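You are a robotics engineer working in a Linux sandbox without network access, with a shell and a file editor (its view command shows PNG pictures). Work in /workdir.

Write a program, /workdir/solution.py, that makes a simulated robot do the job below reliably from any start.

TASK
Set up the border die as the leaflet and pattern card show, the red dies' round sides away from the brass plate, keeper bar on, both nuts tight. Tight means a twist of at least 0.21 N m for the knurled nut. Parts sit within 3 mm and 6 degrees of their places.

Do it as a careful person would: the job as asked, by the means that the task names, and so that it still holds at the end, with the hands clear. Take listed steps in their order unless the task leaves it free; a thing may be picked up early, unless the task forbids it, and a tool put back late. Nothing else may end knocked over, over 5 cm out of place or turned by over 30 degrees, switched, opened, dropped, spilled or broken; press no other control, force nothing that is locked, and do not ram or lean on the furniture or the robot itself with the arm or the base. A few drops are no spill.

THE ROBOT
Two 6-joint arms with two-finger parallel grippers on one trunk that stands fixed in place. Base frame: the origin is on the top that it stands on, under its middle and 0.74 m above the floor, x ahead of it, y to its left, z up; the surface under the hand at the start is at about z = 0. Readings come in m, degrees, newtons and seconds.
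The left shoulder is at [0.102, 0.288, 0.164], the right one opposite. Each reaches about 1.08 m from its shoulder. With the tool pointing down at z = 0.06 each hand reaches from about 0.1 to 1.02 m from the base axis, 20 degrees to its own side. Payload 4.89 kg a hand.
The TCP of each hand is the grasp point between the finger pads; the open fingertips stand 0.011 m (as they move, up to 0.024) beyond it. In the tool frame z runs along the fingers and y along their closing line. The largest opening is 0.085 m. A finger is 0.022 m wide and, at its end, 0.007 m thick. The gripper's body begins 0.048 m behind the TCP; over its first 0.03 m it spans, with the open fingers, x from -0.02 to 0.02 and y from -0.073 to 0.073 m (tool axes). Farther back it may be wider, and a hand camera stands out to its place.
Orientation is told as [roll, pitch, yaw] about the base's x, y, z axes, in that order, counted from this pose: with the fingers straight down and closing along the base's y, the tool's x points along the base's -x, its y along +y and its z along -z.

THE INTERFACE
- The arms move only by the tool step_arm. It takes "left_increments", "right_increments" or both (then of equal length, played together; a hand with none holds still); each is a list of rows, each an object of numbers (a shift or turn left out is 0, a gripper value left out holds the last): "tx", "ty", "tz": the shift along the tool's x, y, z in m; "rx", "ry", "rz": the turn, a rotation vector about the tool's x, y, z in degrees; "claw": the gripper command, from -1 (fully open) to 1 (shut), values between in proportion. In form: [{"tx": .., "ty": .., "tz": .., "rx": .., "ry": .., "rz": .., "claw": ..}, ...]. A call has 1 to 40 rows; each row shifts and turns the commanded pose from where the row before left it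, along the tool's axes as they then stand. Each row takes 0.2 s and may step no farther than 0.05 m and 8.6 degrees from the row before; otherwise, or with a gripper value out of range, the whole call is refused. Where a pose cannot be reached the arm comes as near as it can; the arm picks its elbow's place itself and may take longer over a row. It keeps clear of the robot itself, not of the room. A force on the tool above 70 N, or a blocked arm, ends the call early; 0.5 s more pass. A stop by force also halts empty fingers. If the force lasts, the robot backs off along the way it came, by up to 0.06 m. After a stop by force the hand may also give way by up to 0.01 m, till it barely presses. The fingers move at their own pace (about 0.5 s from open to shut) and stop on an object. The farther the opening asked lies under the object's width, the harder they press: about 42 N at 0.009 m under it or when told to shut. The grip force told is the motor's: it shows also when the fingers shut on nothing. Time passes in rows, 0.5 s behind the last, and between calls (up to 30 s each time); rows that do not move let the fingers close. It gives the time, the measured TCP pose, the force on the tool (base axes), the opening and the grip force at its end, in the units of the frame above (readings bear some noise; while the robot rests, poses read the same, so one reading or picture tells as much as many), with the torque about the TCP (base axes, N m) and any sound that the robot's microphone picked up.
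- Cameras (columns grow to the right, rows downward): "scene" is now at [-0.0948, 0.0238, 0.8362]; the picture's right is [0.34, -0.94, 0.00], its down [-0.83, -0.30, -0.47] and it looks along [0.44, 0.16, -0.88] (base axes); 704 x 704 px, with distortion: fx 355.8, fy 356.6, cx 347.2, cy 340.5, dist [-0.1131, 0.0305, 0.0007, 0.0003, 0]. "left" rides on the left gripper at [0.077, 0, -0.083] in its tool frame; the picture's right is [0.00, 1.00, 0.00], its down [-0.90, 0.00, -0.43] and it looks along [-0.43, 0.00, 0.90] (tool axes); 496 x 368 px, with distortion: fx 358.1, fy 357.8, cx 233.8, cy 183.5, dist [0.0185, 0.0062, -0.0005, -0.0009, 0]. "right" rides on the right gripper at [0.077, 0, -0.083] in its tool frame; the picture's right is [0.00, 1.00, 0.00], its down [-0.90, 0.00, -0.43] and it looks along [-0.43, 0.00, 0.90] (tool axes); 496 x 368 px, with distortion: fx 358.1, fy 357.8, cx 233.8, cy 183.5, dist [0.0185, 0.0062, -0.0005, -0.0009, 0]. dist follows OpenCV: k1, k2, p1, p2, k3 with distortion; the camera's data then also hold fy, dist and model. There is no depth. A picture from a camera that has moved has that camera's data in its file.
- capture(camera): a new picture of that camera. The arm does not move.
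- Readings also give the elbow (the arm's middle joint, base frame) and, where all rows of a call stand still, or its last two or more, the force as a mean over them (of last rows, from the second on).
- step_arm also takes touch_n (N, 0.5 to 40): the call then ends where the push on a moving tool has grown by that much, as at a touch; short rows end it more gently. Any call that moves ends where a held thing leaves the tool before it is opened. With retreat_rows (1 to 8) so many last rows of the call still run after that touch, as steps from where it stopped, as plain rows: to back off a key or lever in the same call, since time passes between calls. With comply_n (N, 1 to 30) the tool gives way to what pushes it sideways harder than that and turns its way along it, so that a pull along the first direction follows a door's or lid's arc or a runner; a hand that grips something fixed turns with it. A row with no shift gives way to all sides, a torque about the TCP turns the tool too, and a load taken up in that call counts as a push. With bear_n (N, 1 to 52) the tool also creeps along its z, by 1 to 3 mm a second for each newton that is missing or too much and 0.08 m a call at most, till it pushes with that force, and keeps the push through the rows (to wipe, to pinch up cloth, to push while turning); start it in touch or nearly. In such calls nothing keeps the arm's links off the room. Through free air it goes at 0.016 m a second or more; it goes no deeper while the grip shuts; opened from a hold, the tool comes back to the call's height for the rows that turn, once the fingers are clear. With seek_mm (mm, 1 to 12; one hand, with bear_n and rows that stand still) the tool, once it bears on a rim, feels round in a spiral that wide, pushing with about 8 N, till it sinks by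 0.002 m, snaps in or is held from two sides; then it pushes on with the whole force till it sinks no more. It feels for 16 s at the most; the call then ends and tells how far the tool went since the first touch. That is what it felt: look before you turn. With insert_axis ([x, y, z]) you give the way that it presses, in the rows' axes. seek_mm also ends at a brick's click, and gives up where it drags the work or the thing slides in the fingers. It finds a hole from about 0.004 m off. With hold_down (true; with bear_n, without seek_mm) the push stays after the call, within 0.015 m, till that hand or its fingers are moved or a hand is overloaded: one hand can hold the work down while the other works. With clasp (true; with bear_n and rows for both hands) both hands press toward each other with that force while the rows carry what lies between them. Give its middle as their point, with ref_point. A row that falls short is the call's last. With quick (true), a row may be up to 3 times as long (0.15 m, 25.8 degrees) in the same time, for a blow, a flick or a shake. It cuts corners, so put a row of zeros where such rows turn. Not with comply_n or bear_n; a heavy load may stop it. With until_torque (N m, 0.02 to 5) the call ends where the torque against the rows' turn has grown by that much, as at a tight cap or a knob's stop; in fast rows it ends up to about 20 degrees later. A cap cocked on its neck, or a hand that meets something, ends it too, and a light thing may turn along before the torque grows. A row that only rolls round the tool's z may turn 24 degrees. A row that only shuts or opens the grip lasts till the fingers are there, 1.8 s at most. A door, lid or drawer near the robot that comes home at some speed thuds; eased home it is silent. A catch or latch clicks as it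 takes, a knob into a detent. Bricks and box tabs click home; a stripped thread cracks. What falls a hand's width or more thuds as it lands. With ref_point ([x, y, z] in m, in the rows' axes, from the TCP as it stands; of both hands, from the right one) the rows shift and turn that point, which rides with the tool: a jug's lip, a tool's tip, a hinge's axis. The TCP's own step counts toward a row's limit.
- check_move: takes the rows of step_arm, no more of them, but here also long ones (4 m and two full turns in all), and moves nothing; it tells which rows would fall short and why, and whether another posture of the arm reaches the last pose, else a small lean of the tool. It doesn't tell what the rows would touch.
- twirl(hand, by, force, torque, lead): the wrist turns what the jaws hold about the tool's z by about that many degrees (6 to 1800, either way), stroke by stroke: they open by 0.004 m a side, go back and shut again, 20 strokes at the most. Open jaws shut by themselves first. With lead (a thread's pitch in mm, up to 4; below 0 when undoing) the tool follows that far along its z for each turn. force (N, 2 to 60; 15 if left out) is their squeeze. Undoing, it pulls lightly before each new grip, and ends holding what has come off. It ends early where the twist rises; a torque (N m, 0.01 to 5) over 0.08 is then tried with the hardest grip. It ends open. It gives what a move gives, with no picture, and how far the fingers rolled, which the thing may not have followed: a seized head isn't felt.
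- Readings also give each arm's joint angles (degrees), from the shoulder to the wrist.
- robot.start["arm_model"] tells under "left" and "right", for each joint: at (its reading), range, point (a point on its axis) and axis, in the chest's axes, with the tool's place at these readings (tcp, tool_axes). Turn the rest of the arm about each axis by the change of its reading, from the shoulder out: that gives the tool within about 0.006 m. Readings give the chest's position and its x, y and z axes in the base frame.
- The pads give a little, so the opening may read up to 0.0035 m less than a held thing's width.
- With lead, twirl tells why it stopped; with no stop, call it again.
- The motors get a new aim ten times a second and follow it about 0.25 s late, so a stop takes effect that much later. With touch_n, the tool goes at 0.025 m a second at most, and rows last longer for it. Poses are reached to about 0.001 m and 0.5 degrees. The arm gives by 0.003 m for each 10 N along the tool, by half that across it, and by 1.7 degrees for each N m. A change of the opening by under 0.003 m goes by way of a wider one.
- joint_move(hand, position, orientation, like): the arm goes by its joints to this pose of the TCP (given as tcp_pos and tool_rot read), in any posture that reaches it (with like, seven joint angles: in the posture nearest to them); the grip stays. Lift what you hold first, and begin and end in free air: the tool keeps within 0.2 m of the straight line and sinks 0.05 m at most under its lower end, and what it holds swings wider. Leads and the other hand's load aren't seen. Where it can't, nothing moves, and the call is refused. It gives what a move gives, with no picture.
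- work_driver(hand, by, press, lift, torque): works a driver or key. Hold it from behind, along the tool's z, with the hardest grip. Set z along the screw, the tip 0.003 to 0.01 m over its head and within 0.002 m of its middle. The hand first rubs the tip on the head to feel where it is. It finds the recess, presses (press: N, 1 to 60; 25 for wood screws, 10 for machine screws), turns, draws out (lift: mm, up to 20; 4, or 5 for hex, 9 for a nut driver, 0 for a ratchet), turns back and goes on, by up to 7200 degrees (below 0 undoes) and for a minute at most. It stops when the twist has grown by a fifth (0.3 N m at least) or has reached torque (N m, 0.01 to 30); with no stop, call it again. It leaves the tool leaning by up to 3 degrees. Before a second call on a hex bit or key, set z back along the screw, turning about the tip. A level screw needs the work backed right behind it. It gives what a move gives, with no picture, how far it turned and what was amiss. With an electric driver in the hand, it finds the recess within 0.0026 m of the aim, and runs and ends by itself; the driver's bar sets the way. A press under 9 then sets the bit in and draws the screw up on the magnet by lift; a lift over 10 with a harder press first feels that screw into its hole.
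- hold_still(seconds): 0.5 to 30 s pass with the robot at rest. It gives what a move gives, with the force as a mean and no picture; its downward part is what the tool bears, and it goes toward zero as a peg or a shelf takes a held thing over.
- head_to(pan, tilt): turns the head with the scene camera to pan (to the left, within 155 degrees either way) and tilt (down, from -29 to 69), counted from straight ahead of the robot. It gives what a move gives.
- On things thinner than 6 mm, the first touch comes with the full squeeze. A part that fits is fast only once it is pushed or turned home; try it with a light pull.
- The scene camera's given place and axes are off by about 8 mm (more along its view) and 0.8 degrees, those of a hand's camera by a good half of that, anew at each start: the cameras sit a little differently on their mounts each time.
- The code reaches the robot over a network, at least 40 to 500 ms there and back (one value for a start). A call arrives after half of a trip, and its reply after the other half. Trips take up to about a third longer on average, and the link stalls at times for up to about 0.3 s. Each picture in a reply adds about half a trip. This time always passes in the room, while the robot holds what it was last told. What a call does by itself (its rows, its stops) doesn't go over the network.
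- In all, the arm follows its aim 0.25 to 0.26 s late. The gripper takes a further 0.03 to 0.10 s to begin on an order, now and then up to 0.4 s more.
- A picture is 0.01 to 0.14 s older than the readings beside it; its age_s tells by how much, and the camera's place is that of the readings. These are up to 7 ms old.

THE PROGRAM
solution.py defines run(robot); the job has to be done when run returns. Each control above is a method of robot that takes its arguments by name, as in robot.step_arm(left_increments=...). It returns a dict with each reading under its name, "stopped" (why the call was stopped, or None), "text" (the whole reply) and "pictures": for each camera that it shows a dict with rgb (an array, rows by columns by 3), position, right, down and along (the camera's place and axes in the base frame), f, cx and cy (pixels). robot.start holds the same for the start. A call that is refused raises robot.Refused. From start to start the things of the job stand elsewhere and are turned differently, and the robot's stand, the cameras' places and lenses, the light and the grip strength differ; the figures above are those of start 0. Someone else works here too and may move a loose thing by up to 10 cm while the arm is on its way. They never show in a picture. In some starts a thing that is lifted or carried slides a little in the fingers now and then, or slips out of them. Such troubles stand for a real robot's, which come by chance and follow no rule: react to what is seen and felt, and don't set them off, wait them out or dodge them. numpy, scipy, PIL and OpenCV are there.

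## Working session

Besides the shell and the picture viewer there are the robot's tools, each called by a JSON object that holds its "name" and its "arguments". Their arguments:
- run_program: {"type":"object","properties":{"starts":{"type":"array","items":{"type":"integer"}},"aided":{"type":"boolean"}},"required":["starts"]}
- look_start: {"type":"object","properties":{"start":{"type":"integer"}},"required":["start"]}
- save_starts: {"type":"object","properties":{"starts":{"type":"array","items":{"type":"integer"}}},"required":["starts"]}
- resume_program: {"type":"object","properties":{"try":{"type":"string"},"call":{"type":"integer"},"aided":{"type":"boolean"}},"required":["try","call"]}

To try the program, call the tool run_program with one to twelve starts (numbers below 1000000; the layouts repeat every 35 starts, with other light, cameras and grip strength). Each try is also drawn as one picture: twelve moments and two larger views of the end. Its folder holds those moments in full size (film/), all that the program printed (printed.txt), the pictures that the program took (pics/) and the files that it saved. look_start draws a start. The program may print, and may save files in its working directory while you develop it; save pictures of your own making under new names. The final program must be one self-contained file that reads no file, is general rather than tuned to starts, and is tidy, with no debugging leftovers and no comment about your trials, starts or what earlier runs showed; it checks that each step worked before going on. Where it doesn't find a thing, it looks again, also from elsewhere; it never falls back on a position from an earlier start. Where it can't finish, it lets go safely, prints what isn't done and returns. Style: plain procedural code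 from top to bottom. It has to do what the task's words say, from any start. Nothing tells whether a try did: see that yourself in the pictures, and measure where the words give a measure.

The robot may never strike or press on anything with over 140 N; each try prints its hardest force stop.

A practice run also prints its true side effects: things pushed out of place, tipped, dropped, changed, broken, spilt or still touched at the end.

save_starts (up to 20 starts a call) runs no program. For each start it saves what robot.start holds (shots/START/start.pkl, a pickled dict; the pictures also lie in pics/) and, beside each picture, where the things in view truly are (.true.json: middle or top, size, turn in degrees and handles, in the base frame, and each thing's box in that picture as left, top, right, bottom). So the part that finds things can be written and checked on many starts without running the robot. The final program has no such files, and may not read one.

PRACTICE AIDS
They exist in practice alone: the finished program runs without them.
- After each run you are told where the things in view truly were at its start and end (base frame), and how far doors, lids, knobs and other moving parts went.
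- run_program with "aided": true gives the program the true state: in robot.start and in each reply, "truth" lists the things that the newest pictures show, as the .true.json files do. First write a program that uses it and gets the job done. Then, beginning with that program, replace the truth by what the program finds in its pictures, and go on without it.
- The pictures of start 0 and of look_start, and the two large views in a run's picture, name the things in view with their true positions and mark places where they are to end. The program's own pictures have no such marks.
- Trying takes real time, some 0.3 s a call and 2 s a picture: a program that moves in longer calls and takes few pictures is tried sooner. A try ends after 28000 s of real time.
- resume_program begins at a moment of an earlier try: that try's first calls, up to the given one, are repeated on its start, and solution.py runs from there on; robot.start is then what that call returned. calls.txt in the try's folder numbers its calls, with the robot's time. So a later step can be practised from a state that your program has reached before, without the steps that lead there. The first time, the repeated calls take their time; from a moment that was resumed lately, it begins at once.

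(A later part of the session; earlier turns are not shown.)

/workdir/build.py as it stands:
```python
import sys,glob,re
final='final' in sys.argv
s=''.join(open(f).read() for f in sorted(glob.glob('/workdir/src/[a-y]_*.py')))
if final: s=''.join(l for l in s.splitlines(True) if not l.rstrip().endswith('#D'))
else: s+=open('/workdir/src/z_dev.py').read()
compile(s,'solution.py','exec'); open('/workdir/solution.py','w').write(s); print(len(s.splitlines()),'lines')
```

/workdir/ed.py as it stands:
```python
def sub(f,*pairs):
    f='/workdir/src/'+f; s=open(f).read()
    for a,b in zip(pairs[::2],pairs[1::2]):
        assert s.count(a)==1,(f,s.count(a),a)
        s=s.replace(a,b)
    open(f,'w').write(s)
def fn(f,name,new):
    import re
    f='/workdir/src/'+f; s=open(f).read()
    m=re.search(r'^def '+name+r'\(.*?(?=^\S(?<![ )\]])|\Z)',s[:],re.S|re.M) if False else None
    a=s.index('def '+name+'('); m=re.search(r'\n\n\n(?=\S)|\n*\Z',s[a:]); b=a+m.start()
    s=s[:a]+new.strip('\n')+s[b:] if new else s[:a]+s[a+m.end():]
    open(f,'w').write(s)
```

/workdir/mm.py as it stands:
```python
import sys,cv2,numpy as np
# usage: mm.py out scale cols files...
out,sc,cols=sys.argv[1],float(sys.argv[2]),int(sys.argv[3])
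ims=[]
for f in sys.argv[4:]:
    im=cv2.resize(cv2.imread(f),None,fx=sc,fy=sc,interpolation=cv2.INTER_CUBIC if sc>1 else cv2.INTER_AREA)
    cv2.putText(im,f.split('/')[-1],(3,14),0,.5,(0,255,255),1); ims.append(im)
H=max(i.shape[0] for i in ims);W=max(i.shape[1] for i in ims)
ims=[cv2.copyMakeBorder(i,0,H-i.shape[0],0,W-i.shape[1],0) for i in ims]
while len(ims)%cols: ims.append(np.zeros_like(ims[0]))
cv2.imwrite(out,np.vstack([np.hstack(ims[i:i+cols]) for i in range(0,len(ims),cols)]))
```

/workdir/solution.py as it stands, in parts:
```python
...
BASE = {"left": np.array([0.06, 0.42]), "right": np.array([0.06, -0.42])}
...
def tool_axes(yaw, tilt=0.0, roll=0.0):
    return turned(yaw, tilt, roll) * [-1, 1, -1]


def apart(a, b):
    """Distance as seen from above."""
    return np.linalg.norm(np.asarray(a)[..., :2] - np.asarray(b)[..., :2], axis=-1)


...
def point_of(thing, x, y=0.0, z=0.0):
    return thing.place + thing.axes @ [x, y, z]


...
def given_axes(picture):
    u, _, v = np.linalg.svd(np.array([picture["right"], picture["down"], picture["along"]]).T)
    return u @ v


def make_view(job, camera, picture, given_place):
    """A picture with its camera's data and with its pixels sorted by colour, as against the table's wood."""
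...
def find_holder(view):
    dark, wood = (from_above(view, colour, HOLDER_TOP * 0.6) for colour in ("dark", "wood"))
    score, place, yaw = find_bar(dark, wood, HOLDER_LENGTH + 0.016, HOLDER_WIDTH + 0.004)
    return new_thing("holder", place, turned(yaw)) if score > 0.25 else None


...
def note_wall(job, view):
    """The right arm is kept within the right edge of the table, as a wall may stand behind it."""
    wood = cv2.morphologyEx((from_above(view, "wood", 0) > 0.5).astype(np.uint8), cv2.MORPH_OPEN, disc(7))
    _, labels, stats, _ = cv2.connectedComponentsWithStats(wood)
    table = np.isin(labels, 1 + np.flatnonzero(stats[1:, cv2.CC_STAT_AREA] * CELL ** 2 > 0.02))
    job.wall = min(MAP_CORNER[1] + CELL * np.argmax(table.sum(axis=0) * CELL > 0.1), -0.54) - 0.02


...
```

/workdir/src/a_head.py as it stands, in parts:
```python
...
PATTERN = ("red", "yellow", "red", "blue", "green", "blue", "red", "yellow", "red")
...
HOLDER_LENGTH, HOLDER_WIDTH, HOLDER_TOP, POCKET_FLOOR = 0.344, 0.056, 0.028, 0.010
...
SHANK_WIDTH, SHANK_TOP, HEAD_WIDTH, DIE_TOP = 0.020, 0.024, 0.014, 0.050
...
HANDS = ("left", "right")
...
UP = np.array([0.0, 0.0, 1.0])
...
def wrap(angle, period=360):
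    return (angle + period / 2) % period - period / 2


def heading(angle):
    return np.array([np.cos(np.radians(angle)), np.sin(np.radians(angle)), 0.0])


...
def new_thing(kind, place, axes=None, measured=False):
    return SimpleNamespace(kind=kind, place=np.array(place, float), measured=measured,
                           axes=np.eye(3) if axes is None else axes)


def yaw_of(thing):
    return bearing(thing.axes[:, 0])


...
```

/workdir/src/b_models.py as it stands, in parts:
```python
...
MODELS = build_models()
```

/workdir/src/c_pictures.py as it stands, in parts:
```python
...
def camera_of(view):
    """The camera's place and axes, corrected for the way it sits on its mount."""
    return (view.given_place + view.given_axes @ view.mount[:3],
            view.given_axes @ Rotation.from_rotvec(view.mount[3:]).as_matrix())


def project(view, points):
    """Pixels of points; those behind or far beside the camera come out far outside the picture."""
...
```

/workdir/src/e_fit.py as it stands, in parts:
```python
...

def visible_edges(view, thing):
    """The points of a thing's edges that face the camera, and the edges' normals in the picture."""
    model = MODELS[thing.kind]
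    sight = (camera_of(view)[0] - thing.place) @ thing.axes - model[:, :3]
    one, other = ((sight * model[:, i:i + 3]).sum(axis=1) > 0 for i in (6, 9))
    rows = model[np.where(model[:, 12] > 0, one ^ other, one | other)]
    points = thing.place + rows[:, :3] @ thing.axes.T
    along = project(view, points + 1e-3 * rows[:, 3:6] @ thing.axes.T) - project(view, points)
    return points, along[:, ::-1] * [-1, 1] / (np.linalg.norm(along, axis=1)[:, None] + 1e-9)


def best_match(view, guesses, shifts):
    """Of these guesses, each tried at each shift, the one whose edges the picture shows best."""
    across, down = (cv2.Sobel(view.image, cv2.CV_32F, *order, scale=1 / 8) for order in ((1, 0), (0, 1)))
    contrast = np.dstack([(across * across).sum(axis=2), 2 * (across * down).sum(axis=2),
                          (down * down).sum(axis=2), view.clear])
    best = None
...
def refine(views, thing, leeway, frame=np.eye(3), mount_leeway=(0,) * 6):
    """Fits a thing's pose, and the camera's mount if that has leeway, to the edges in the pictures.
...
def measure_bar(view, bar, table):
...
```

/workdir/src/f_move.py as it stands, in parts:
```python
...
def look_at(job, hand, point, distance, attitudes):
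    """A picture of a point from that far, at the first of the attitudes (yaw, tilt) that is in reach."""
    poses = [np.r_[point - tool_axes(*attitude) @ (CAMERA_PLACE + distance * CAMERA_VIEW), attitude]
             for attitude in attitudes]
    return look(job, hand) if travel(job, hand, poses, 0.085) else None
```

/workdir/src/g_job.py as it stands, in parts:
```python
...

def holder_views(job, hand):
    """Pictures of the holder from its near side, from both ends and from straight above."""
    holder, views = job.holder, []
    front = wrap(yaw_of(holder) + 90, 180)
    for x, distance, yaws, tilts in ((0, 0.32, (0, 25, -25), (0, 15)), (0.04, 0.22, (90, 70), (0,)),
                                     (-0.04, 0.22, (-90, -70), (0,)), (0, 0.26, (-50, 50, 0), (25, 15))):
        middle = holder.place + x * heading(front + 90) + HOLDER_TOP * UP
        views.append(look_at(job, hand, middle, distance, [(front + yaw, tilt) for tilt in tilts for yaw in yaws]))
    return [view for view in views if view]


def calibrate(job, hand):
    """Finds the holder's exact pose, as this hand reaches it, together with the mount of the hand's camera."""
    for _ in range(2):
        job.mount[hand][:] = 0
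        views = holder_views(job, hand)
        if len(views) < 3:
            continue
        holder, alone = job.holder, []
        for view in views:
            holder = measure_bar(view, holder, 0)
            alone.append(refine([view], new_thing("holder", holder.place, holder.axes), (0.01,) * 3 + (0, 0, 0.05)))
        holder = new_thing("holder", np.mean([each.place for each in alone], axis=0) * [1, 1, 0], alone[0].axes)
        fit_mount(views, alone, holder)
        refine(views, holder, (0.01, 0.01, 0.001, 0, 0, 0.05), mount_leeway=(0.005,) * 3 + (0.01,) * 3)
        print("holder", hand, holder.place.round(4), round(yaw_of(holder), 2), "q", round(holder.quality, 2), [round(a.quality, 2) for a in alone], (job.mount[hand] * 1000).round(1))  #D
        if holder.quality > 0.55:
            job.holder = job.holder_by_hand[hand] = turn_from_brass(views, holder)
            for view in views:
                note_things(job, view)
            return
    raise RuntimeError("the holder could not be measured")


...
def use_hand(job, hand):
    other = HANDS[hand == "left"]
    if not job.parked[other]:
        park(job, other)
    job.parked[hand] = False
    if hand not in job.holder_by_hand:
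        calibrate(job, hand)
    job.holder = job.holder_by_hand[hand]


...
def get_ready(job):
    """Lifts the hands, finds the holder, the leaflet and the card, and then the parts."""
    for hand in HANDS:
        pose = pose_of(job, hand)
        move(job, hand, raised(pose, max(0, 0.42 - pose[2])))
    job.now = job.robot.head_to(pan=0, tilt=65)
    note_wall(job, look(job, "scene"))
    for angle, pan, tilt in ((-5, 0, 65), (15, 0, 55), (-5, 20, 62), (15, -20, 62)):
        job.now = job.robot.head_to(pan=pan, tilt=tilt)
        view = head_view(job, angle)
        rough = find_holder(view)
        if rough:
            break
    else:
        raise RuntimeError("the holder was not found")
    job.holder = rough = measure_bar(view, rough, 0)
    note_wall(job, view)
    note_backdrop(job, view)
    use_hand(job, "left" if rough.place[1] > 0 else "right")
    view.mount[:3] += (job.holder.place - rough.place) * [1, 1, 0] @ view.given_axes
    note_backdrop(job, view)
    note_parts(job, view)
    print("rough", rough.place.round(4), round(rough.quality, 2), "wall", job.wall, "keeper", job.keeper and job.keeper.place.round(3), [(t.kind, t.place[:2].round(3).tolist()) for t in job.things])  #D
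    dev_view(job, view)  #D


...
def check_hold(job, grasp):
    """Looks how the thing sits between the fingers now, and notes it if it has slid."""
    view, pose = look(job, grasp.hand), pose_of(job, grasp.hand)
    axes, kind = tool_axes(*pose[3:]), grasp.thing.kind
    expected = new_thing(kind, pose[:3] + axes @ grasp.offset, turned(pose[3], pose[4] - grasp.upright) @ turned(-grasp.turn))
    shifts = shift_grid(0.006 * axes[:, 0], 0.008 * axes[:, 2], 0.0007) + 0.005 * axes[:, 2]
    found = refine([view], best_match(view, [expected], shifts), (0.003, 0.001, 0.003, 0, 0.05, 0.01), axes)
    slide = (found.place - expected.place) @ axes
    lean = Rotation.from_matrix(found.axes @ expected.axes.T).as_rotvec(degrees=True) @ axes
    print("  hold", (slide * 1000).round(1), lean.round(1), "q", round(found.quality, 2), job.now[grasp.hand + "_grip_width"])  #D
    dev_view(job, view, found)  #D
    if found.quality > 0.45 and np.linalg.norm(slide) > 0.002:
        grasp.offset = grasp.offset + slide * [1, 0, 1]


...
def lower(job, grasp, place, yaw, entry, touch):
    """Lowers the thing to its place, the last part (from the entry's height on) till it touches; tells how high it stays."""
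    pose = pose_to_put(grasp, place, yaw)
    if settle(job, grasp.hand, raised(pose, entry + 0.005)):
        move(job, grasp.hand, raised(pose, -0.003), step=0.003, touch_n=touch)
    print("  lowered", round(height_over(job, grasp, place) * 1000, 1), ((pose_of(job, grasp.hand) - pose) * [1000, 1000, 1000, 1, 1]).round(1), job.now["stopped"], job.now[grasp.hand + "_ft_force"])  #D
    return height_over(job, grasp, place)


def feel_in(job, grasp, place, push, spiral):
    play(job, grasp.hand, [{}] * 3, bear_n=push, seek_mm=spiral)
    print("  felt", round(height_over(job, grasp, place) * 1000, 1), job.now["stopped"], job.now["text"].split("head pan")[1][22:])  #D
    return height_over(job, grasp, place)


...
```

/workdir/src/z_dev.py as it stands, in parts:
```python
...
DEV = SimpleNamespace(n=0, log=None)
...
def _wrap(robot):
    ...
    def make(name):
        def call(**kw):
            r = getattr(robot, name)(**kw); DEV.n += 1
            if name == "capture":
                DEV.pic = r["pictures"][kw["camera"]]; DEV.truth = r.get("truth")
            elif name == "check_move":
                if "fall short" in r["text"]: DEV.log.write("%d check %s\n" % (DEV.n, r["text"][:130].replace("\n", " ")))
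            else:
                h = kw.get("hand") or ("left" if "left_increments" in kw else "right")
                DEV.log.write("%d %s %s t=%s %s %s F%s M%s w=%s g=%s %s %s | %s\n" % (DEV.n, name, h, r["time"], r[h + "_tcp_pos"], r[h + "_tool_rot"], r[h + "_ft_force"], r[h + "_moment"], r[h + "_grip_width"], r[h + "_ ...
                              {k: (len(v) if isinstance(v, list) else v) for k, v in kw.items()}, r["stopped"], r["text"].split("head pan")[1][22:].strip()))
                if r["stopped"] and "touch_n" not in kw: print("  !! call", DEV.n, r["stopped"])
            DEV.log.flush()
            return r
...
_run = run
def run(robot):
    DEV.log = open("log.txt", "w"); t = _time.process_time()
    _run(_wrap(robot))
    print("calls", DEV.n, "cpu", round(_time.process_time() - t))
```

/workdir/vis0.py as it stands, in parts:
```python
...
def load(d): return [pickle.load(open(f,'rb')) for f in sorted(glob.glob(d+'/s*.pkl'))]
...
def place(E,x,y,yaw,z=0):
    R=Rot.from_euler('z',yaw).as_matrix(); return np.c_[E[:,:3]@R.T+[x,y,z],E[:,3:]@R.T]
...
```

{"name": "run_program", "arguments": {"starts": [1], "aided": true}}

```text
start 1: the program ran to its end; ended at 276 s after 246 calls; force stops 0; side effects: none; picture: runs/010_start1/film.png
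truly, at the start (base frame, m): red scale die middle [0.396, 0.064, 0.025], turned -57.0 degrees; yellow dot die middle [0.473, -0.252, 0.025], turned -148.0 degrees; red scale die middle [0.169, -0.047, 0.025], turned -114.0 degrees; blue ring die middle [0.206, 0.073, 0.025], turned -8.0 degrees; green star die middle [0.068, 0.07, 0.025], turned -56.0 degrees; blue ring die middle [0.347, -0.274, 0.025], turned -144.0 degrees; red scale die middle [0.15, -0.246, 0.025], turned 163.0 degrees; yellow dot die middle [0.11, 0.127, 0.025], turned 28.0 degrees; red scale die middle [0.279, -0.425, 0.025], turned 151.0 degrees; keeper bar middle [0.461, -0.05, 0.005], turned -84.0 degrees; knurled nut middle [0.409, 0.197, 0.007], turned 113.0 degrees; knurled nut middle [0.228, -0.172, 0.007], turned -139.0 degrees; die leaflet middle [0.634, 0.05, 0.133], turned -88.0 degrees; pattern card middle [0.48, -0.475, 0.05], turned -100.0 degrees; white line die middle [0.32, -0.32, 0.025], turned -96.0 degrees
truly, at the end (base frame, m): red scale die middle [0.325, 0.054, 0.035], turned -90.0 degrees; yellow dot die middle [0.325, -0.081, 0.035], turned -180.0 degrees; red scale die middle [0.325, -0.054, 0.035], turned -90.0 degrees; blue ring die middle [0.325, 0.027, 0.035], turned 0.0 degrees; green star die middle [0.325, 0.0, 0.035], turned 180.0 degrees; blue ring die middle [0.325, -0.027, 0.035], turned -90.0 degrees; red scale die middle [0.15, -0.246, 0.025], turned 163.0 degrees; yellow dot die middle [0.325, 0.081, 0.035], turned 0.0 degrees; keeper bar middle [0.461, -0.05, 0.005], turned -84.0 degrees; knurled nut middle [0.409, 0.197, 0.007], turned 113.0 degrees; knurled nut middle [0.228, -0.172, 0.007], turned -139.0 degrees
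  measured red [ 0.3965  0.0634 -0.0003] -56.0 up 1.0 q 0.63
   vs truth #163 [ 0.5 -0.6 -0.3] yaw 1.0 tilt 0
  plan red right [  0.397   0.063   0.051 -56.024   0.   ] 0.35 True True
   stand/lie [(32, 0.56, 0.76), (16, 0.25, 0.67)]
   arc [ 0.2   1.15  0.18 -0.26]
   measured red [ 0.3965  0.0632 -0.0003] -56.8 up 1.0 q 0.61
   vs truth #166 [ 0.5 -0.8 -0.3] yaw 0.2 tilt 0
  plan red right [  0.397   0.063   0.051 -56.826   0.   ] 0.25 True True
  took 0.0139 [0.0003 0.     0.0511] [-0.8, -0.2, 0.2]
  hold [-1.1 -0.   1.4] [-0.  -0.1 -0. ] q 0.58 0.0139
   vs truth #180 [-0.  -1.4 -1.3] yaw -0.6 tilt 0
  lowered 0.1 [-0.2  0.3  0.1 -0.2 -0.2] None [-0.7, -5.6, 5.3]
== red die for pocket 7 201.5
  plan red right [  0.163  -0.049   0.051 270.      0.   ] 0.36 True True
   stand/lie [(38, 0.6, 0.71), (17, 0.22, 0.68)]
   arc [ 1.23  0.13 -0.24  0.25]
   measured red [ 0.1685 -0.0476 -0.0003] -113.2 up 1.0 q 0.63
   vs truth #188 [-0.5 -0.6 -0.3] yaw 0.8 tilt 0
  plan red right [   0.168   -0.048    0.051 -113.152    0.   ] 0.49 True True
   stand/lie [(34, 0.66, 0.73), (18, 0.33, 0.65)]
   arc [ 1.19  0.11 -0.13  0.35]
   measured red [ 0.1688 -0.0474 -0.0003] -114.0 up 1.0 q 0.68
   vs truth #191 [-0.2 -0.4 -0.3] yaw 0.0 tilt 0
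  plan red right [   0.169   -0.047    0.051 -113.991    0.   ] 0.42 True True
  took 0.0139 [-0.001  -0.      0.0508] [0.4, 1.0, 0.0]
  hold [-1.5 -0.   2.8] [-0.  -0.2  0. ] q 0.51 0.0139
   vs truth #208 [ 0.2 -2.4 -2.9] yaw 0.1 tilt 1
  lowered 15.7 [-0.5  0.8 15.7  0.   0.4] stopped in row 5 (right hand): the force on the tool changed by as much as was asked; the commanded pose now lies on the row's line, as far along as the tool got [-0.1, 0.9, -0.6]
  !! call 214 stopped in row 3 (right hand): it sank and bears again, or is held from two sides; the commanded pose is now the measured one
  felt -2.4 stopped in row 3 (right hand): it sank and bears again, or is held from two sides; the commanded pose is now the measured one opped in row 3 (right hand): it sank and bears again, or is held from two sides; the commanded pose is now the measured one
== red die for pocket 1 232.8
holder left [ 0.325  -0.0002 -0.0001] -90.35 q 0.52 [0.57, 0.53, 0.59, 0.55] [ 1.9  0.2  0.2 -2.2 -3.1  3.8]
holder left [ 0.3248 -0.     -0.0004] -89.92 q 0.5 [0.54, 0.56, 0.56, 0.54] [ 1.7  0.   0.4 -2.1 -1.8 -3.7]
Stopped, as the holder could not be measured. Not done: red die for pocket 1, red die for pocket 9, keeper bar, nut 1, nut 2
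calls 246 cpu 12
```

```bash
cd /workdir/runs/010_start1 && head -c 3500 printed.txt; grep -n "hold\|lowered" printed.txt | cut -c1-110; ls d*.jpg | tr '\n' ' '; cd /workdir; python - <<'E'
import pickle,glob,numpy as np
for f in sorted(glob.glob('runs/010_start1/v*.pkl')):
    v=pickle.load(open(f,'rb'))
    if v['camera']!='scene': print(v['camera'][0],((np.array(v['pic']['position'])-v['place'])*1e3).round(1),end=' ')
E
python mm.py v/a.png 0.5 3 runs/010_start1/d{163,166,180,188,191,208}.jpg
```

```text
holder right [ 0.3249 -0.0002 -0.0003] -90.01 q 0.63 [0.64, 0.6, 0.64, 0.59] [-1.5  3.8  4.7  3.9 -1.8 -7.2]
brass {-1: 0.9987745, 1: 0.2}
rough [ 0.3264 -0.0018  0.    ] 0.83 wall -0.724 keeper [ 0.46  -0.049  0.   ] [('blue', [0.206, 0.073]), ('nut', [0.408, 0.194]), ('nut', [0.229, -0.17]), ('red', [0.395, 0.063]), ('red', [0.279, -0.422]), ('red', [0.166, -0.046]), ('red', [0.15, -0.244]), ('yellow', [0.474, -0.252]), ('yellow', [0.433, -0.493]), ('yellow', [0.11, 0.126]), ('blue', [0.345, -0.273]), ('green', [0.067, 0.069]), ('white', [0.322, -0.322]), ('white', [0.258, 0.323])]
== green die for pocket 5 26.8
  plan green right [  0.067   0.069   0.051 270.      0.   ] 1.03 True True
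   stand/lie [(36, 0.69, 0.86), (17, 0.25, 0.59)]
   measured green [ 0.068   0.0696 -0.0003] 34.2 up 1.0 q 0.69
   vs truth #27 [-0.  -0.4 -0.3] yaw 0.2 tilt 0
  plan green right [  0.068   0.07    0.051 214.231   0.   ] 1.26 True True
   stand/lie [(41, 0.63, 0.86), (22, 0.4, 0.6)]
   measured green [ 0.0675  0.0695 -0.0003] 33.3 up 1.0 q 0.63
   vs truth #31 [-0.5 -0.5 -0.3] yaw -0.7 tilt 0
  plan green right [  0.067   0.069   0.051 213.346   0.   ] 0.35 True True
  took 0.0139 [-0.0005  0.      0.0518] [0.4, 0.1, -0.2]
  hold [-0.2 -0.1 -0.2] [-0. -1. -0.] q 0.8 0.0139
   vs truth #45 [ 0.5 -0.  -0.1] yaw 0.9 tilt 0
  lowered 0.1 [-0.3  0.2  0.1  0.  -0.2] None [-1.4, 2.2, 7.5]
== blue die for pocket 4 65.5
  plan blue right [ 0.206  0.073  0.051 90.     0.   ] 0.08 True True
   stand/lie [(38, 0.71, 0.7), (16, 0.38, 0.56)]
   measured blue [ 0.2059  0.0738 -0.0003] 82.4 up 1.0 q 0.71
   vs truth #55 [-0.1  0.8 -0.3] yaw 0.4 tilt 0
  plan blue right [ 0.206  0.074  0.051 82.379  0.   ] 0.08 True True
  took 0.0139 [-0.0001  0.      0.0506] [0.5, 0.1, -0.2]
  hold [-0.5 -0.2  0.4] [ 0. -0. -0.] q 0.74 0.0139
   vs truth #70 [ 0.5  0.8 -1.3] yaw -0.2 tilt 1
  lowered -0.0 [-0.2 -0.5 -0.  -0.1 -0.2] None [-0.9, 2.9, 4.6]
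== blue die for pocket 6 87.8
  plan blue right [ 0.345 -0.273  0.051 90.     0.   ] 0.22 True True
   stand/lie [(40, 0.69, 0.69), (17, 0.24, 0.41)]
   measured blue [ 0.3466 -0.2741 -0.0003] 34.8 up 1.0 q 0.69
   vs truth #78 [-0.4 -0.1 -0.3] yaw -1.2 tilt 0
  plan blue right [ 0.347 -0.274  0.051 34.805  0.   ] 0.25 True True
   stand/lie [(35, 0.65, 0.79), (16, 0.17, 0.61)]
   measured blue [ 0.347  -0.2742 -0.0003] 36.0 up 1.0 q 0.65
   vs truth #81 [-0.  -0.2 -0.3] yaw 0.0 tilt 0
  plan blue right [ 0.347 -0.274  0.051 36.013  0.   ] 0.09 True True
  took 0.0143 [-0.0009 -0.      0.0507] [-0.6, -1.1, 0.2]
  hold [ 0.9 -0.1  1. ] [-0.   0.6 -0. ] q 0.72 0.0143
   vs truth #98 [-0.6  0.3 -1. ] yaw -0.3 tilt 1
  lowered -0.1 [ 0.5  1.  -0.1 -0.2 -0.1] None [-0.7, -0.1, 5.5]
== yellow die for pocket 2 116.2
  plan yellow right [ 0.109  0.127  0.051 90.     0.   ] 0.05 True True
   stand/lie [(40, 0.63, 0.88), (18, 0.2, 0.65)]
   measured yellow [ 0.11    0.1272 -0.0003] 27.3 up 1.0 q 0.63
   vs truth #106 [-0.   0.2 -0.3] yaw -0.7 tilt 0
  plan yellow right [  0.11    0.127   0.051 117.311   0.   ] 0.2 True True
   stand/lie [(34, 0.66, 0.82), (17, 0.24, 0.62)]
   measured yellow [ 0.11    0.1268 -0.0003] 27.0 up 1.0 q 0.66
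   vs truth #109 [-0.  -0.2 -0.3] yaw -1.0 tilt 0
  plan yellow right [  0.11    0.127   0.051 117.043   0.   ] 0.12 True True
  took 0.0139 [0.0003 0.     0.0508] [-1.0, 0.5, 0.0]
  hold [-0.9 -0.4  0.2] [ 0.  -1.1 -0. ] q 0.8 0.0139
   vs truth #125 [ 0.2  0.4 -0.6] yaw -0.1 tilt 1
  lowered -0.0 [-0.4  0.  -01:holder right [ 0.3249 -0.0002 -0.0003] -90.01 q 0.63 [0.64, 0.6, 0.64, 0.59] [-1.5  3.8  4.7  3.9 -1.8 -7.2]
15:  hold [-0.2 -0.1 -0.2] [-0. -1. -0.] q 0.8 0.0139
17:  lowered 0.1 [-0.3  0.2  0.1  0.  -0.2] None [-1.4, 2.2, 7.5]
25:  hold [-0.5 -0.2  0.4] [ 0. -0. -0.] q 0.74 0.0139
27:  lowered -0.0 [-0.2 -0.5 -0.  -0.1 -0.2] None [-0.9, 2.9, 4.6]
39:  hold [ 0.9 -0.1  1. ] [-0.   0.6 -0. ] q 0.72 0.0143
41:  lowered -0.1 [ 0.5  1.  -0.1 -0.2 -0.1] None [-0.7, -0.1, 5.5]
53:  hold [-0.9 -0.4  0.2] [ 0.  -1.1 -0. ] q 0.8 0.0139
55:  lowered -0.0 [-0.4  0.  -0.  -0.1  0.1] None [1.1, -0.3, 7.6]
67:  hold [ 0.8  0.  -0.2] [-0.  -0.4 -0. ] q 0.66 0.0141
69:  lowered 15.8 [ 0.6 -0.6 15.8  0.3 -0.1] stopped in row 5 (right hand): the force on the tool changed by a
85:  hold [-1.1 -0.   1.4] [-0.  -0.1 -0. ] q 0.58 0.0139
87:  lowered 0.1 [-0.2  0.3  0.1 -0.2 -0.2] None [-0.7, -5.6, 5.3]
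101:  hold [-1.5 -0.   2.8] [-0.  -0.2  0. ] q 0.51 0.0139
103:  lowered 15.7 [-0.5  0.8 15.7  0.   0.4] stopped in row 5 (right hand): the force on the tool changed by 
107:holder left [ 0.325  -0.0002 -0.0001] -90.35 q 0.52 [0.57, 0.53, 0.59, 0.55] [ 1.9  0.2  0.2 -2.2 -3.1  3.
108:holder left [ 0.3248 -0.     -0.0004] -89.92 q 0.5 [0.54, 0.56, 0.56, 0.54] [ 1.7  0.   0.4 -2.1 -1.8 -3.7
109:Stopped, as the holder could not be measured. Not done: red die for pocket 1, red die for pocket 9, keeper
d024.jpg d027.jpg d031.jpg d045.jpg d055.jpg d070.jpg d078.jpg d081.jpg d098.jpg d106.jpg d109.jpg d125.jpg d133.jpg d136.jpg d152.jpg d163.jpg d166.jpg d180.jpg d188.jpg d191.jpg d208.jpg r [ 0.4 -0.1  0. ] r [ 0.5  0.  -0.3] r [0.4 0.5 0.3] r [0.2 0.7 0.1] r [ 0.6  0.8 -0.1] r [ 0.8  0.2 -0.1] r [ 0.6  0.2 -0. ] r [0.8 0.2 0.1] r [ 0.7 -0.   0.1] r [0.5 0.  0.2] r [ 0.8  0.1 -0. ] r [0.8 0.1 0. ] r [ 0.8  0.1 -0.1] r [ 0.7  0.  -0.1] r [0.6 0.2 0.3] r [0.2 0.9 0. ] r [ 0.2  0.6 -0. ] r [0.4 0.6 0.1] r [0.3 0.6 0.2] r [0.5 0.6 0.1] r [0.2 0.7 0.3] r [0.1 1.1 0.2] r [ 0.2  0.6 -0. ] l [0.1 0.2 0.1] l [-1.5  0.7  0.1] l [-0.6 -1.3 -0.1] l [ 0.2 -0.9 -0.1] l [0.2 0.2 0.1] l [-1.   0.4  0.2] l [-0.6 -1.  -0.1] l [ 0.1 -0.7 -0.5] 
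```

View /workdir/runs/010_start1/d208.jpg

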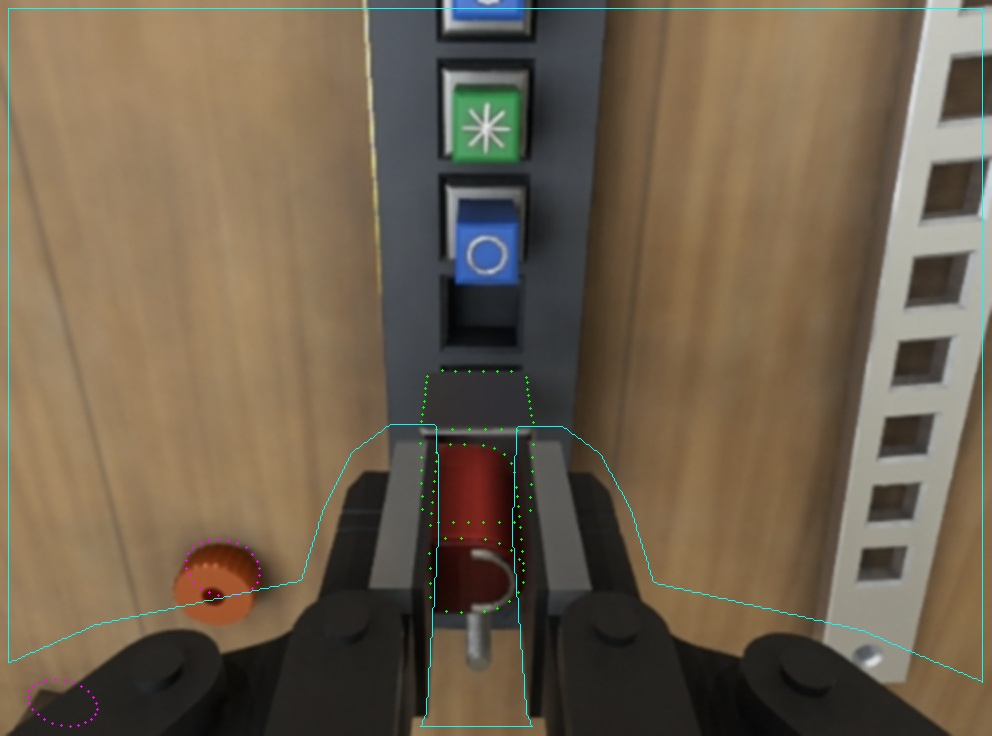

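```bash
cd /workdir; python - <<'E'
import pickle,glob,numpy as np
from solution import *
for h in('right','left'):
    V=[pickle.load(open(f,'rb')) for f in sorted(glob.glob('runs/010_start1/v*.pkl'))]; V=[v for v in V if v['camera']==h]
    T=[tool_axes(*v['now'][h+'_tool_rot'][::-1]) for v in V]; C=[given_axes(v['pic']) for v in V]
    P=[np.array(v['now'][h+'_tcp_pos']) for v in V]; Q=[np.array(v['pic']['position']) for v in V]
    M0=T[0].T@C[0]
    def r(x): return np.concatenate([Rotation.from_matrix(Rotation.from_rotvec(x[:3]).as_matrix()@t@M0@Rotation.from_rotvec(x[3:]).as_matrix()@c.T).as_rotvec(degrees=True) for t,c in zip(T,C)])
    s=least_squares(r,np.zeros(6)); print(h,'base rot',np.degrees(s.x[:3]).round(3),'rms',s.fun.reshape(-1,3).std(0).round(3))
    def r(x): return np.concatenate([p+c@x[3:6]+x[:3]-q for p,c,q in zip(P,C,Q)])*1e3
    s=least_squares(r,np.zeros(6)); print('base shift',(s.x[:3]*1e3).round(2),'rms',s.fun.reshape(-1,3).std(0).round(3))
    print(V[0]['pic']['position'],V[0]['pic']['right'])
E
```

```text
right base rot [-0.036 -0.001 -0.512] rms [0.034 0.028 0.026]
base shift [ 0.51  0.39 -4.3 ] rms [0.122 0.142 0.143]
[ 0.1877 -0.0036  0.3156] [-0.0089  0.9999 -0.0063]
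left base rot [-0.047  0.001 -0.127] rms [0.025 0.038 0.028]
base shift [-0.85 -0.25 -0.43] rms [0.172 0.142 0.151]
[ 0.1852 -0.0005  0.3164] [0.0025 1.     0.0004]
```

```bash
cd /workdir && python - <<'E'
from ed import *
fn('e_fit.py','visible_edges','''
def visible_edges(view, thing):
    """The points of a thing's edges that the camera sees, and the edges' normals in the picture."""
    model = MODELS[thing.kind]
    sight = (camera_of(view)[0] - thing.place) @ thing.axes - model[:, :3]
    one, other = ((sight * model[:, i:i + 3]).sum(axis=1) > 0 for i in (6, 9))
    seen = np.where(model[:, 12] > 0, one ^ other, one | other)
    if thing.kind in PATTERN:
        head = np.array([[-0.0065, -0.0065, SHANK_TOP], [0.0065, 0.0065, DIE_TOP]])
        crossings = (head[:, None] - model[:, :3]) / (sight + 1e-9)
        enters, leaves = crossings.min(axis=0).max(axis=1), crossings.max(axis=0).min(axis=1)
        seen &= ~((0 < enters) & (enters < leaves))
    points = thing.place + model[seen, :3] @ thing.axes.T
    along = project(view, points + 1e-3 * model[seen, 3:6] @ thing.axes.T) - project(view, points)
    return points, along[:, ::-1] * [-1, 1] / (np.linalg.norm(along, axis=1)[:, None] + 1e-9)
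''')
fn('g_job.py','holder_views','''
def holder_views(job, hand):
    """Pictures of the holder from its near side, along it both ways at both ends, and from straight above."""
    holder, views = job.holder, []
    front = wrap(yaw_of(holder) + 90, 180)
    for x, distance, yaws, tilts in ((0, 0.32, (0, 25, -25), (0, 15)), (0.1, 0.19, (90, 70), (0,)),
                                     (-0.1, 0.19, (90, 70), (0,)), (0, 0.26, (0, -50, 50), (25, 15)),
                                     (-0.1, 0.19, (-90, -70), (0,)), (0.1, 0.19, (-90, -70), (0,))):
        middle = holder.place + x * heading(front + 90) + HOLDER_TOP * UP
        views.append(look_at(job, hand, middle, distance, [(front + yaw, tilt) for tilt in tilts for yaw in yaws]))
    return [view for view in views if view]
''')
sub('g_job.py','holder.quality > 0.55','holder.quality > 0.4','''    if hand not in job.holder_by_hand:
        calibrate(job, hand)
    job.holder = job.holder_by_hand[hand]
''','''    job.holder = job.holder_by_hand.get(hand, job.holder)
''','''    use_hand(job, "left" if rough.place[1] > 0 else "right")
''','''    for hand in HANDS:
        use_hand(job, hand)
        calibrate(job, hand)
''','''(0.003, 0.001, 0.003, 0, 0.05, 0.01), axes)''','''(0.0003, 0.0003, 0.003, 0, 0.05, 0.01), axes)''','np.linalg.norm(slide) > 0.002','np.linalg.norm(slide) > 0.003',
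'''            holder = measure_bar(view, holder, 0)
            alone.append(refine([view], new_thing("holder", holder.place, holder.axes), (0.01,) * 3 + (0, 0, 0.05)))
''','''            holder = measure_bar(view, holder, 0)
            alone.append(refine([view], new_thing("holder", holder.place, holder.axes), (0.01,) * 3 + (0.01, 0.01, 0.05)))
''')
sub('z_dev.py','''    _run(_wrap(robot))
    print("calls", DEV.n, "cpu", round(_time.process_time() - t))''','''    import sys
    out, sys.stdout = sys.stdout, open("dev.txt", "w", buffering=1)
    try:
        _run(_wrap(robot))
    finally:
        sys.stdout.close(); sys.stdout = out
    print("calls", DEV.n, "cpu", round(_time.process_time() - t), [l[:90] for l in open("dev.txt") if l.startswith("Stopped")])''','''if r["stopped"] and "touch_n" not in kw:''','''if r["stopped"] and "touch_n" not in kw and "seek_mm" not in kw:''')
sub('g_job.py','''job.now["stopped"], job.now[grasp.hand + "_ft_force"])''','''bool(job.now["stopped"]), job.now[grasp.hand + "_ft_force"])''',''' job.now["stopped"], job.now["text"].split("head pan")[1][22:])  #D
    return height_over''',''' (job.now["stopped"] or "")[28:90])  #D
    return height_over''')
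E
python build.py
```

```text
1288 lines
```

{"name": "run_program", "arguments": {"starts": [1], "aided": true}}

```text
start 1: the program ran to its end; ended at 481 s after 725 calls; force stops 0; side effects: none; picture: runs/011_start1/film.png
truly, at the start (base frame, m): red scale die middle [0.396, 0.064, 0.025], turned -57.0 degrees; yellow dot die middle [0.473, -0.252, 0.025], turned -148.0 degrees; red scale die middle [0.169, -0.047, 0.025], turned -114.0 degrees; blue ring die middle [0.206, 0.073, 0.025], turned -8.0 degrees; green star die middle [0.068, 0.07, 0.025], turned -56.0 degrees; blue ring die middle [0.347, -0.274, 0.025], turned -144.0 degrees; red scale die middle [0.15, -0.246, 0.025], turned 163.0 degrees; yellow dot die middle [0.11, 0.127, 0.025], turned 28.0 degrees; red scale die middle [0.279, -0.425, 0.025], turned 151.0 degrees; keeper bar middle [0.461, -0.05, 0.005], turned -84.0 degrees; knurled nut middle [0.409, 0.197, 0.007], turned 113.0 degrees; knurled nut middle [0.228, -0.172, 0.007], turned -139.0 degrees; die leaflet middle [0.634, 0.05, 0.133], turned -88.0 degrees; pattern card middle [0.48, -0.475, 0.05], turned -100.0 degrees; white line die middle [0.32, -0.32, 0.025], turned -96.0 degrees
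truly, at the end (base frame, m): red scale die middle [0.325, 0.054, 0.035], turned -90.0 degrees; yellow dot die middle [0.325, -0.081, 0.035], turned 180.0 degrees; red scale die middle [0.325, -0.054, 0.035], turned -90.0 degrees; blue ring die middle [0.325, 0.027, 0.035], turned 0.0 degrees; green star die middle [0.325, 0.0, 0.035], turned -180.0 degrees; blue ring die middle [0.325, -0.027, 0.035], turned -90.0 degrees; red scale die middle [0.15, -0.246, 0.025], turned 163.0 degrees; yellow dot die middle [0.325, 0.081, 0.035], turned 0.0 degrees; keeper bar middle [0.461, -0.05, 0.005], turned -84.0 degrees; knurled nut middle [0.409, 0.197, 0.007], turned 113.0 degrees; knurled nut middle [0.228, -0.172, 0.007], turned -139.0 degrees
calls 725 cpu 30 ['Stopped, as the red die for pocket 1 was not found. Not done: red die for pocket 1, red di']
```

```bash
cd /workdir/runs/011_start1 && head -5 dev.txt | cut -c1-200; sed -n '/pocket 1/,$p' dev.txt | cut -c1-130 | awk 'NR<25 || NR%12==0' | head -60; grep check log.txt | sed 's/^[0-9]* //; s/row [0-9, ]*(//; s/; short.*//' | sort | uniq -c; grep -m6 -n check log.txt
```

```text
holder left [ 0.3249  0.0001 -0.0009] -90.04 q 0.55 [0.62, 0.58, 0.54, 0.51, 0.59, 0.62] [ 1.7 -0.3  1.1 -2.5 -1.3 -1.7]
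brass {-1: 1.0, 1: 0.2}
holder right [ 0.3249 -0.0001 -0.0006] -89.99 q 0.66 [0.69, 0.75, 0.66, 0.67, 0.65, 0.69] [-1.5  3.6  5.1  4.5 -1.6 -7.6]
brass {-1: 1.0, 1: 0.2}
rough [ 0.3264 -0.0018  0.    ] 0.79 wall -0.724 keeper [ 0.46  -0.049  0.   ] [('white', [0.241, -0.17]), ('blue', [0.206, 0.075]), ('nut', [0.228, -0.171]), ('nut', [0.403, 0.195]), ('red', [0.393, 
== red die for pocket 1 260.5
  plan red left [ 0.15  -0.244  0.051 45.     0.   ] 1.36 True False
  plan red left [ 0.15  -0.244  0.051 30.     0.   ] 1.36 True False
  plan red left [ 0.15  -0.244  0.051 15.     0.   ] 1.37 True False
  plan red left [ 0.15  -0.244  0.051  0.     0.   ] 1.38 True False
  plan red left [  0.15   -0.244   0.051 345.      0.   ] 1.39 True False
  plan red left [  0.15   -0.244   0.051 330.      0.   ] 1.39 True False
  plan red left [  0.15   -0.244   0.051 315.      0.   ] 1.4 True False
  plan red left [  0.15   -0.244   0.051 300.      0.   ] 1.41 True False
  plan red left [  0.15   -0.244   0.051 285.      0.   ] 1.44 True False
  plan red left [ 0.15  -0.244  0.051 60.     0.   ] 1.44 True False
  plan red left [  0.15   -0.244   0.051 270.      0.   ] 1.52 True False
  plan red left [ 0.15  -0.244  0.051 75.     0.   ] 1.52 True False
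  plan red left [  0.15   -0.244   0.051 255.      0.   ] 1.6 True False
  plan red left [ 0.15  -0.244  0.051 90.     0.   ] 1.61 True False
  plan red left [  0.15   -0.244   0.051 225.      0.   ] 1.77 True False
  plan red left [  0.15   -0.244   0.051 210.      0.   ] 1.85 True False
  plan red left [  0.15   -0.244   0.051 195.      0.   ] 1.93 True False
  plan red left [  0.15   -0.244   0.051 180.      0.   ] 2.02 True False
  plan red left [  0.15   -0.244   0.051 165.      0.   ] 2.1 True False
  plan red left [  0.15   -0.244   0.051 150.      0.   ] 2.18 True False
  plan red left [  0.15   -0.244   0.051 135.      0.   ] 2.26 True False
  plan red right [  0.152  -0.245   0.053 330.     30.   ] 2.74 False False
  plan red right [  0.152  -0.244   0.053 345.     30.   ] 2.77 False False
  plan red left [ 0.15  -0.244  0.051  0.     0.   ] 1.38 True False
  plan red left [  0.15   -0.244   0.051 210.      0.   ] 1.86 True False
  plan red left [  0.15   -0.246   0.05  164.983   0.   ] 2.12 True False
   vs truth #461 [ 0.4 -0.5 -0.6] yaw 2.9 tilt 0
   arc [1.06 0.11 0.05 0.3 ]
  plan red left [  0.151  -0.245   0.051 315.      0.   ] 1.41 True False
  plan red left [  0.151  -0.245   0.051 165.      0.   ] 2.11 True False
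   arc [ 0.07 -0.08  0.31  1.09]
  plan red right [  0.151  -0.244   0.053 433.727  30.   ] 2.58 False True
  plan red right [  0.282  -0.425   0.053 315.     30.   ] 2.87 False True
Stopped, as the red die for pocket 1 was not found. Not done: red die for pocket 1, red die for pocket 9, keeper bar, nut 1, nut 2
     80 check left hand would fall short: row 3: the arm would meet the other arm
    185 check left hand would fall short: row 4: the arm would meet the other arm
     52 check left hand would fall short: row 5: the arm would meet the other arm
      1 check right hand would fall short: row 1: the arm would meet the robot's body
      3 check right hand would fall short: row 2: the arm would meet the robot's body
      2 check right hand would fall short: row 3: the arm would meet the robot's body
      2 check right hand would fall short: row 4: the arm would meet the robot's body
      2 check right hand would fall short: row 5: the arm would meet the robot's body
      1 check right hand would fall short: row 6: the arm would meet the robot's body
163:241 check left hand would fall short: row 3, 4 (row 3: the arm would meet the other arm; short by 0.083 m and 0.0 degrees; no clear posture 
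164:242 check left hand would fall short: row 4, 5 (row 4: the arm would meet the other arm; short by 0.101 m and 0.0 degrees; no clear posture 
165:243 check left hand would fall short: row 4, 5 (row 4: the arm would meet the other arm; short by 0.101 m and 0.0 degrees; no clear posture 
166:244 check left hand would fall short: row 4, 5 (row 4: the arm would meet the other arm; short by 0.101 m and 0.0 degrees; no clear posture 
167:245 check left hand would fall short: row 3, 4 (row 3: the arm would meet the other arm; short by 0.075 m and 1.0 degrees; no clear posture 
168:246 check left hand would fall short: row 4, 5 (row 4: the arm would meet the other arm; short by 0.07 m and 0.0 degrees; no clear posture r
```

```bash
cd /workdir/runs/011_start1 && sed -n '/pocket 1/,$p' dev.txt | grep -v "plan.*False$" | cut -c1-130 | head -32; grep -v check log.txt | awk '$1>236' | cut -c1-110 | head -12; sed -n 5p dev.txt
```

```text
== red die for pocket 1 260.5
  plan red right [ 0.152 -0.244  0.053  0.    30.   ] 2.8 False True
   stand/lie [(41, 0.42, 0.58), (16, 0.29, 0.46)]
   arc [0.86 0.22 0.05 0.13]
   measured red [ 0.1494 -0.2442 -0.0006] 154.8 up 1.0 q 0.4
  plan red right [ 0.281 -0.422  0.053  0.    30.   ] 2.56 False True
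   stand/lie [(41, 0.41, 0.66), (14, 0.36, 0.46)]
   arc [1.16 0.23 0.09 0.32]
   measured red [ 0.2789 -0.425  -0.0006] 148.7 up 1.0 q 0.35
  plan red right [ 0.152 -0.242  0.053 45.    30.   ] 2.67 False True
   stand/lie [(42, 0.46, 0.67), (16, 0.38, 0.5)]
   arc [0.89 0.16 0.2  0.26]
   measured red [ 0.1499 -0.2461 -0.0006] 165.0 up 1.0 q 0.49
   vs truth #431 [-0.1 -0.1 -0.6] yaw 2.0 tilt 0
  plan red right [  0.151  -0.244   0.053 434.983  30.   ] 2.67 False True
   stand/lie [(31, 0.49, 0.67), (13, 0.38, 0.47)]
   arc [1.09 0.08 0.11 0.3 ]
   measured red [ 0.1503 -0.2466 -0.0006] 165.9 up 1.0 q 0.49
   vs truth #446 [ 0.3 -0.6 -0.6] yaw 2.9 tilt 0
  plan red right [  0.151  -0.244   0.053 435.902  30.   ] 2.58 False True
   stand/lie [(33, 0.71, 0.68), (13, 0.34, 0.47)]
   arc [1.11 0.08 0.06 0.32]
   measured red [ 0.1504 -0.2465 -0.0006] 165.9 up 1.0 q 0.6
   vs truth #461 [ 0.4 -0.5 -0.6] yaw 2.9 tilt 0
  plan red right [  0.151  -0.244   0.053 435.866  30.   ] 2.58 False True
   stand/lie [(32, 0.59, 0.66), (14, 0.29, 0.42)]
   arc [ 1.05  0.11 -0.01  0.27]
   measured red [ 0.1501 -0.2464 -0.0006] 165.1 up 1.0 q 0.57
   vs truth #476 [ 0.1 -0.4 -0.6] yaw 2.1 tilt 0
  plan red right [  0.151  -0.244   0.053 435.058  30.   ] 2.58 False True
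   stand/lie [(32, 0.57, 0.65), (13, 0.3, 0.4)]
   arc [1.06 0.11 0.05 0.3 ]
237 step_arm right t=258.9 [0.3249, -0.0545, 0.0605] [0.1, -0.1, -89.8] F[-0.1, -0.6, 0.2] M[0.02, 0.03, 0.02]
238 step_arm right t=260.5 [0.3232, -0.0535, 0.1412] [-0.4, -0.1, -90.3] F[-0.4, -0.2, 0.4] M[-0.03, -0.02, 0.
240 step_arm right t=265.1 [0.4264, -0.5901, 0.4801] [-0.1, -0.3, -45.1] F[0.3, 0.0, 0.2] M[0.02, -0.02, 0.03]
326 step_arm left t=271.1 [0.4228, 0.5891, 0.4794] [-0.3, 0.1, 44.9] F[-0.8, 0.1, 0.4] M[0.01, -0.02, 0.0] w=0
336 step_arm right t=275.6 [0.1909, -0.2426, 0.1286] [0.1, 30.1, 0.4] F[0.6, -0.5, -0.7] M[-0.01, -0.04, 0.0] 
339 step_arm right t=278.7 [0.3225, -0.421, 0.1254] [0.1, 29.9, -0.1] F[0.4, 0.0, 0.0] M[0.08, 0.0, 0.01] w=0.
342 step_arm right t=282.3 [0.4227, -0.5878, 0.4795] [-0.1, 0.1, -44.9] F[0.1, 0.3, -0.6] M[0.01, 0.0, -0.02] 
428 step_arm left t=288.4 [0.4231, 0.5891, 0.4804] [0.0, -0.3, 44.9] F[-0.8, -0.7, -0.7] M[0.01, -0.02, 0.0] w
430 step_arm right t=292.6 [0.1833, -0.2145, 0.1253] [0.1, 29.7, 45.1] F[-0.2, 0.0, 0.2] M[0.02, -0.01, -0.03]
433 step_arm right t=297.3 [0.4225, -0.5884, 0.485] [0.0, -0.1, -45.2] F[0.0, -0.5, 0.0] M[0.01, -0.01, 0.0] w
443 step_arm left t=298.9 [0.4221, 0.5888, 0.4795] [0.4, 0.1, 45.4] F[-0.5, 0.1, 1.0] M[0.0, -0.01, -0.01] w=0
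445 step_arm right t=303.3 [0.161, -0.2057, 0.1233] [0.2, 30.1, 75.1] F[0.1, 0.5, 0.9] M[0.0, 0.01, 0.01] w=0.
rough [ 0.3264 -0.0018  0.    ] 0.79 wall -0.724 keeper [ 0.46  -0.049  0.   ] [('white', [0.241, -0.17]), ('blue', [0.206, 0.075]), ('nut', [0.228, -0.171]), ('nut', [0.403, 0.195]), ('red', [0.393, 0.067]), ('red', [0.279, -0.422]), ('red', [0.166, -0.046]), ('red', [0.15, -0.244]), ('yellow', [0.474, -0.252]), ('yellow', [0.433, -0.493]), ('yellow', [0.11, 0.127]), ('blue', [0.345, -0.273]), ('green', [0.067, 0.069]), ('white', [0.322, -0.322]), ('white', [0.258, 0.323])]
```

```bash
cd /workdir && ls runs/011_start1/d3*.jpg runs/011_start1/d4*.jpg; python - <<'E'
import cv2,numpy as np,glob
F=[f'runs/011_start1/d{n}.jpg' for n in(337,340,431,446,461)]
ims=[cv2.imread(f) for f in F]; cv2.imwrite('v/a.png',np.hstack([cv2.resize(i[280:500,360:580],None,fx=1.6,fy=1.6) for i in ims if i is not None]))
E
cat > t4.py <<'E'
import pickle
from solution import *
for s in range(35):
    st=pickle.load(open(f'shots/{s}/start.pkl','rb')); job=SimpleNamespace(wood_colour={},mount={c:np.zeros(6) for c in('scene','left','right')})
    p=st['pictures']['scene']; v=make_view(job,'scene',p,p['position']); h=find_holder(v); note_wall(job,v)
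    if h: h=measure_bar(v,h,0); print(s,h.place[:2].round(3),round(yaw_of(h)),round(h.quality,2),'wall',round(job.wall,2),'stud r',round(min(apart(point_of(h,x),BASE[k]) for x in(-.152,.152) for k in HANDS),3),end=' | ' if s%2==0 else '\n')
E
python t4.py
```

```text
runs/011_start1/d337.jpg
runs/011_start1/d340.jpg
runs/011_start1/d431.jpg
runs/011_start1/d446.jpg
runs/011_start1/d461.jpg
runs/011_start1/d476.jpg
runs/011_start1/d491.jpg
runs/011_start1/d494.jpg
0 [0.281 0.155] -90 0.68 wall -0.58 stud r 0.249 | 1 [ 0.326 -0.002] -90 0.82 wall -0.72 stud r 0.376
2 [0.324 0.053] -91 0.76 wall -0.66 stud r 0.342 | 3 [ 0.337 -0.046] -89 0.67 wall -0.78 stud r 0.356
4 [0.322 0.015] -91 0.8 wall -0.7 stud r 0.365 | 5 [ 0.334 -0.086] -90 0.76 wall -0.81 stud r 0.329
6 [0.323 0.09 ] -90 0.78 wall -0.64 stud r 0.318 | 7 [ 0.331 -0.199] -90 0.79 wall -0.86 stud r 0.28
8 [0.333 0.041] -90 0.78 wall -0.68 stud r 0.354 | 9 [ 0.321 -0.092] -90 0.71 wall -0.79 stud r 0.315
10 [ 0.318 -0.092] -90 0.74 wall -0.8 stud r 0.313 | 11 [ 0.325 -0.045] -91 0.74 wall -0.77 stud r 0.345
12 [0.317 0.011] -90 0.66 wall -0.69 stud r 0.363 | 13 [ 0.325 -0.004] -91 0.76 wall -0.74 stud r 0.372
14 [ 0.264 -0.043] -90 0.73 wall -0.76 stud r 0.304 | 15 [0.325 0.008] -90 0.77 wall -0.72 stud r 0.371
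16 [0.335 0.107] -89 0.75 wall -0.59 stud r 0.318 | 17 [0.308 0.002] -90 0.75 wall -0.71 stud r 0.364
18 [ 0.333 -0.059] -89 0.8 wall -0.79 stud r 0.346 | 19 [0.323 0.002] -90 0.78 wall -0.71 stud r 0.374
20 [0.314 0.046] -89 0.83 wall -0.68 stud r 0.335 | 21 [ 0.308 -0.195] -90 0.74 wall -0.91 stud r 0.259
22 [ 0.336 -0.116] -90 0.7 wall -0.85 stud r 0.315 | 23 [ 0.321 -0.036] -90 0.7 wall -0.76 stud r 0.349
24 [0.328 0.102] -90 0.81 wall -0.62 stud r 0.316 | 25 [0.331 0.107] -90 0.8 wall -0.62 stud r 0.316
26 [0.321 0.114] -91 0.75 wall -0.62 stud r 0.305 | 27 [0.223 0.05 ] -91 0.73 wall -0.66 stud r 0.274
28 [ 0.334 -0.006] -91 0.76 wall -0.73 stud r 0.378 | 29 [ 0.335 -0.098] -90 0.77 wall -0.82 stud r 0.323
30 [ 0.322 -0.201] -90 0.83 wall -0.92 stud r 0.271 | 31 [ 0.314 -0.008] -91 0.8 wall -0.73 stud r 0.362
32 [0.34 0.09] -90 0.7 wall -0.58 stud r 0.331 | 33 [ 0.317 -0.2  ] -91 0.79 wall -0.91 stud r 0.264
34 [ 0.321 -0.045] -90 0.8 wall -0.76 stud r 0.343 | 
```

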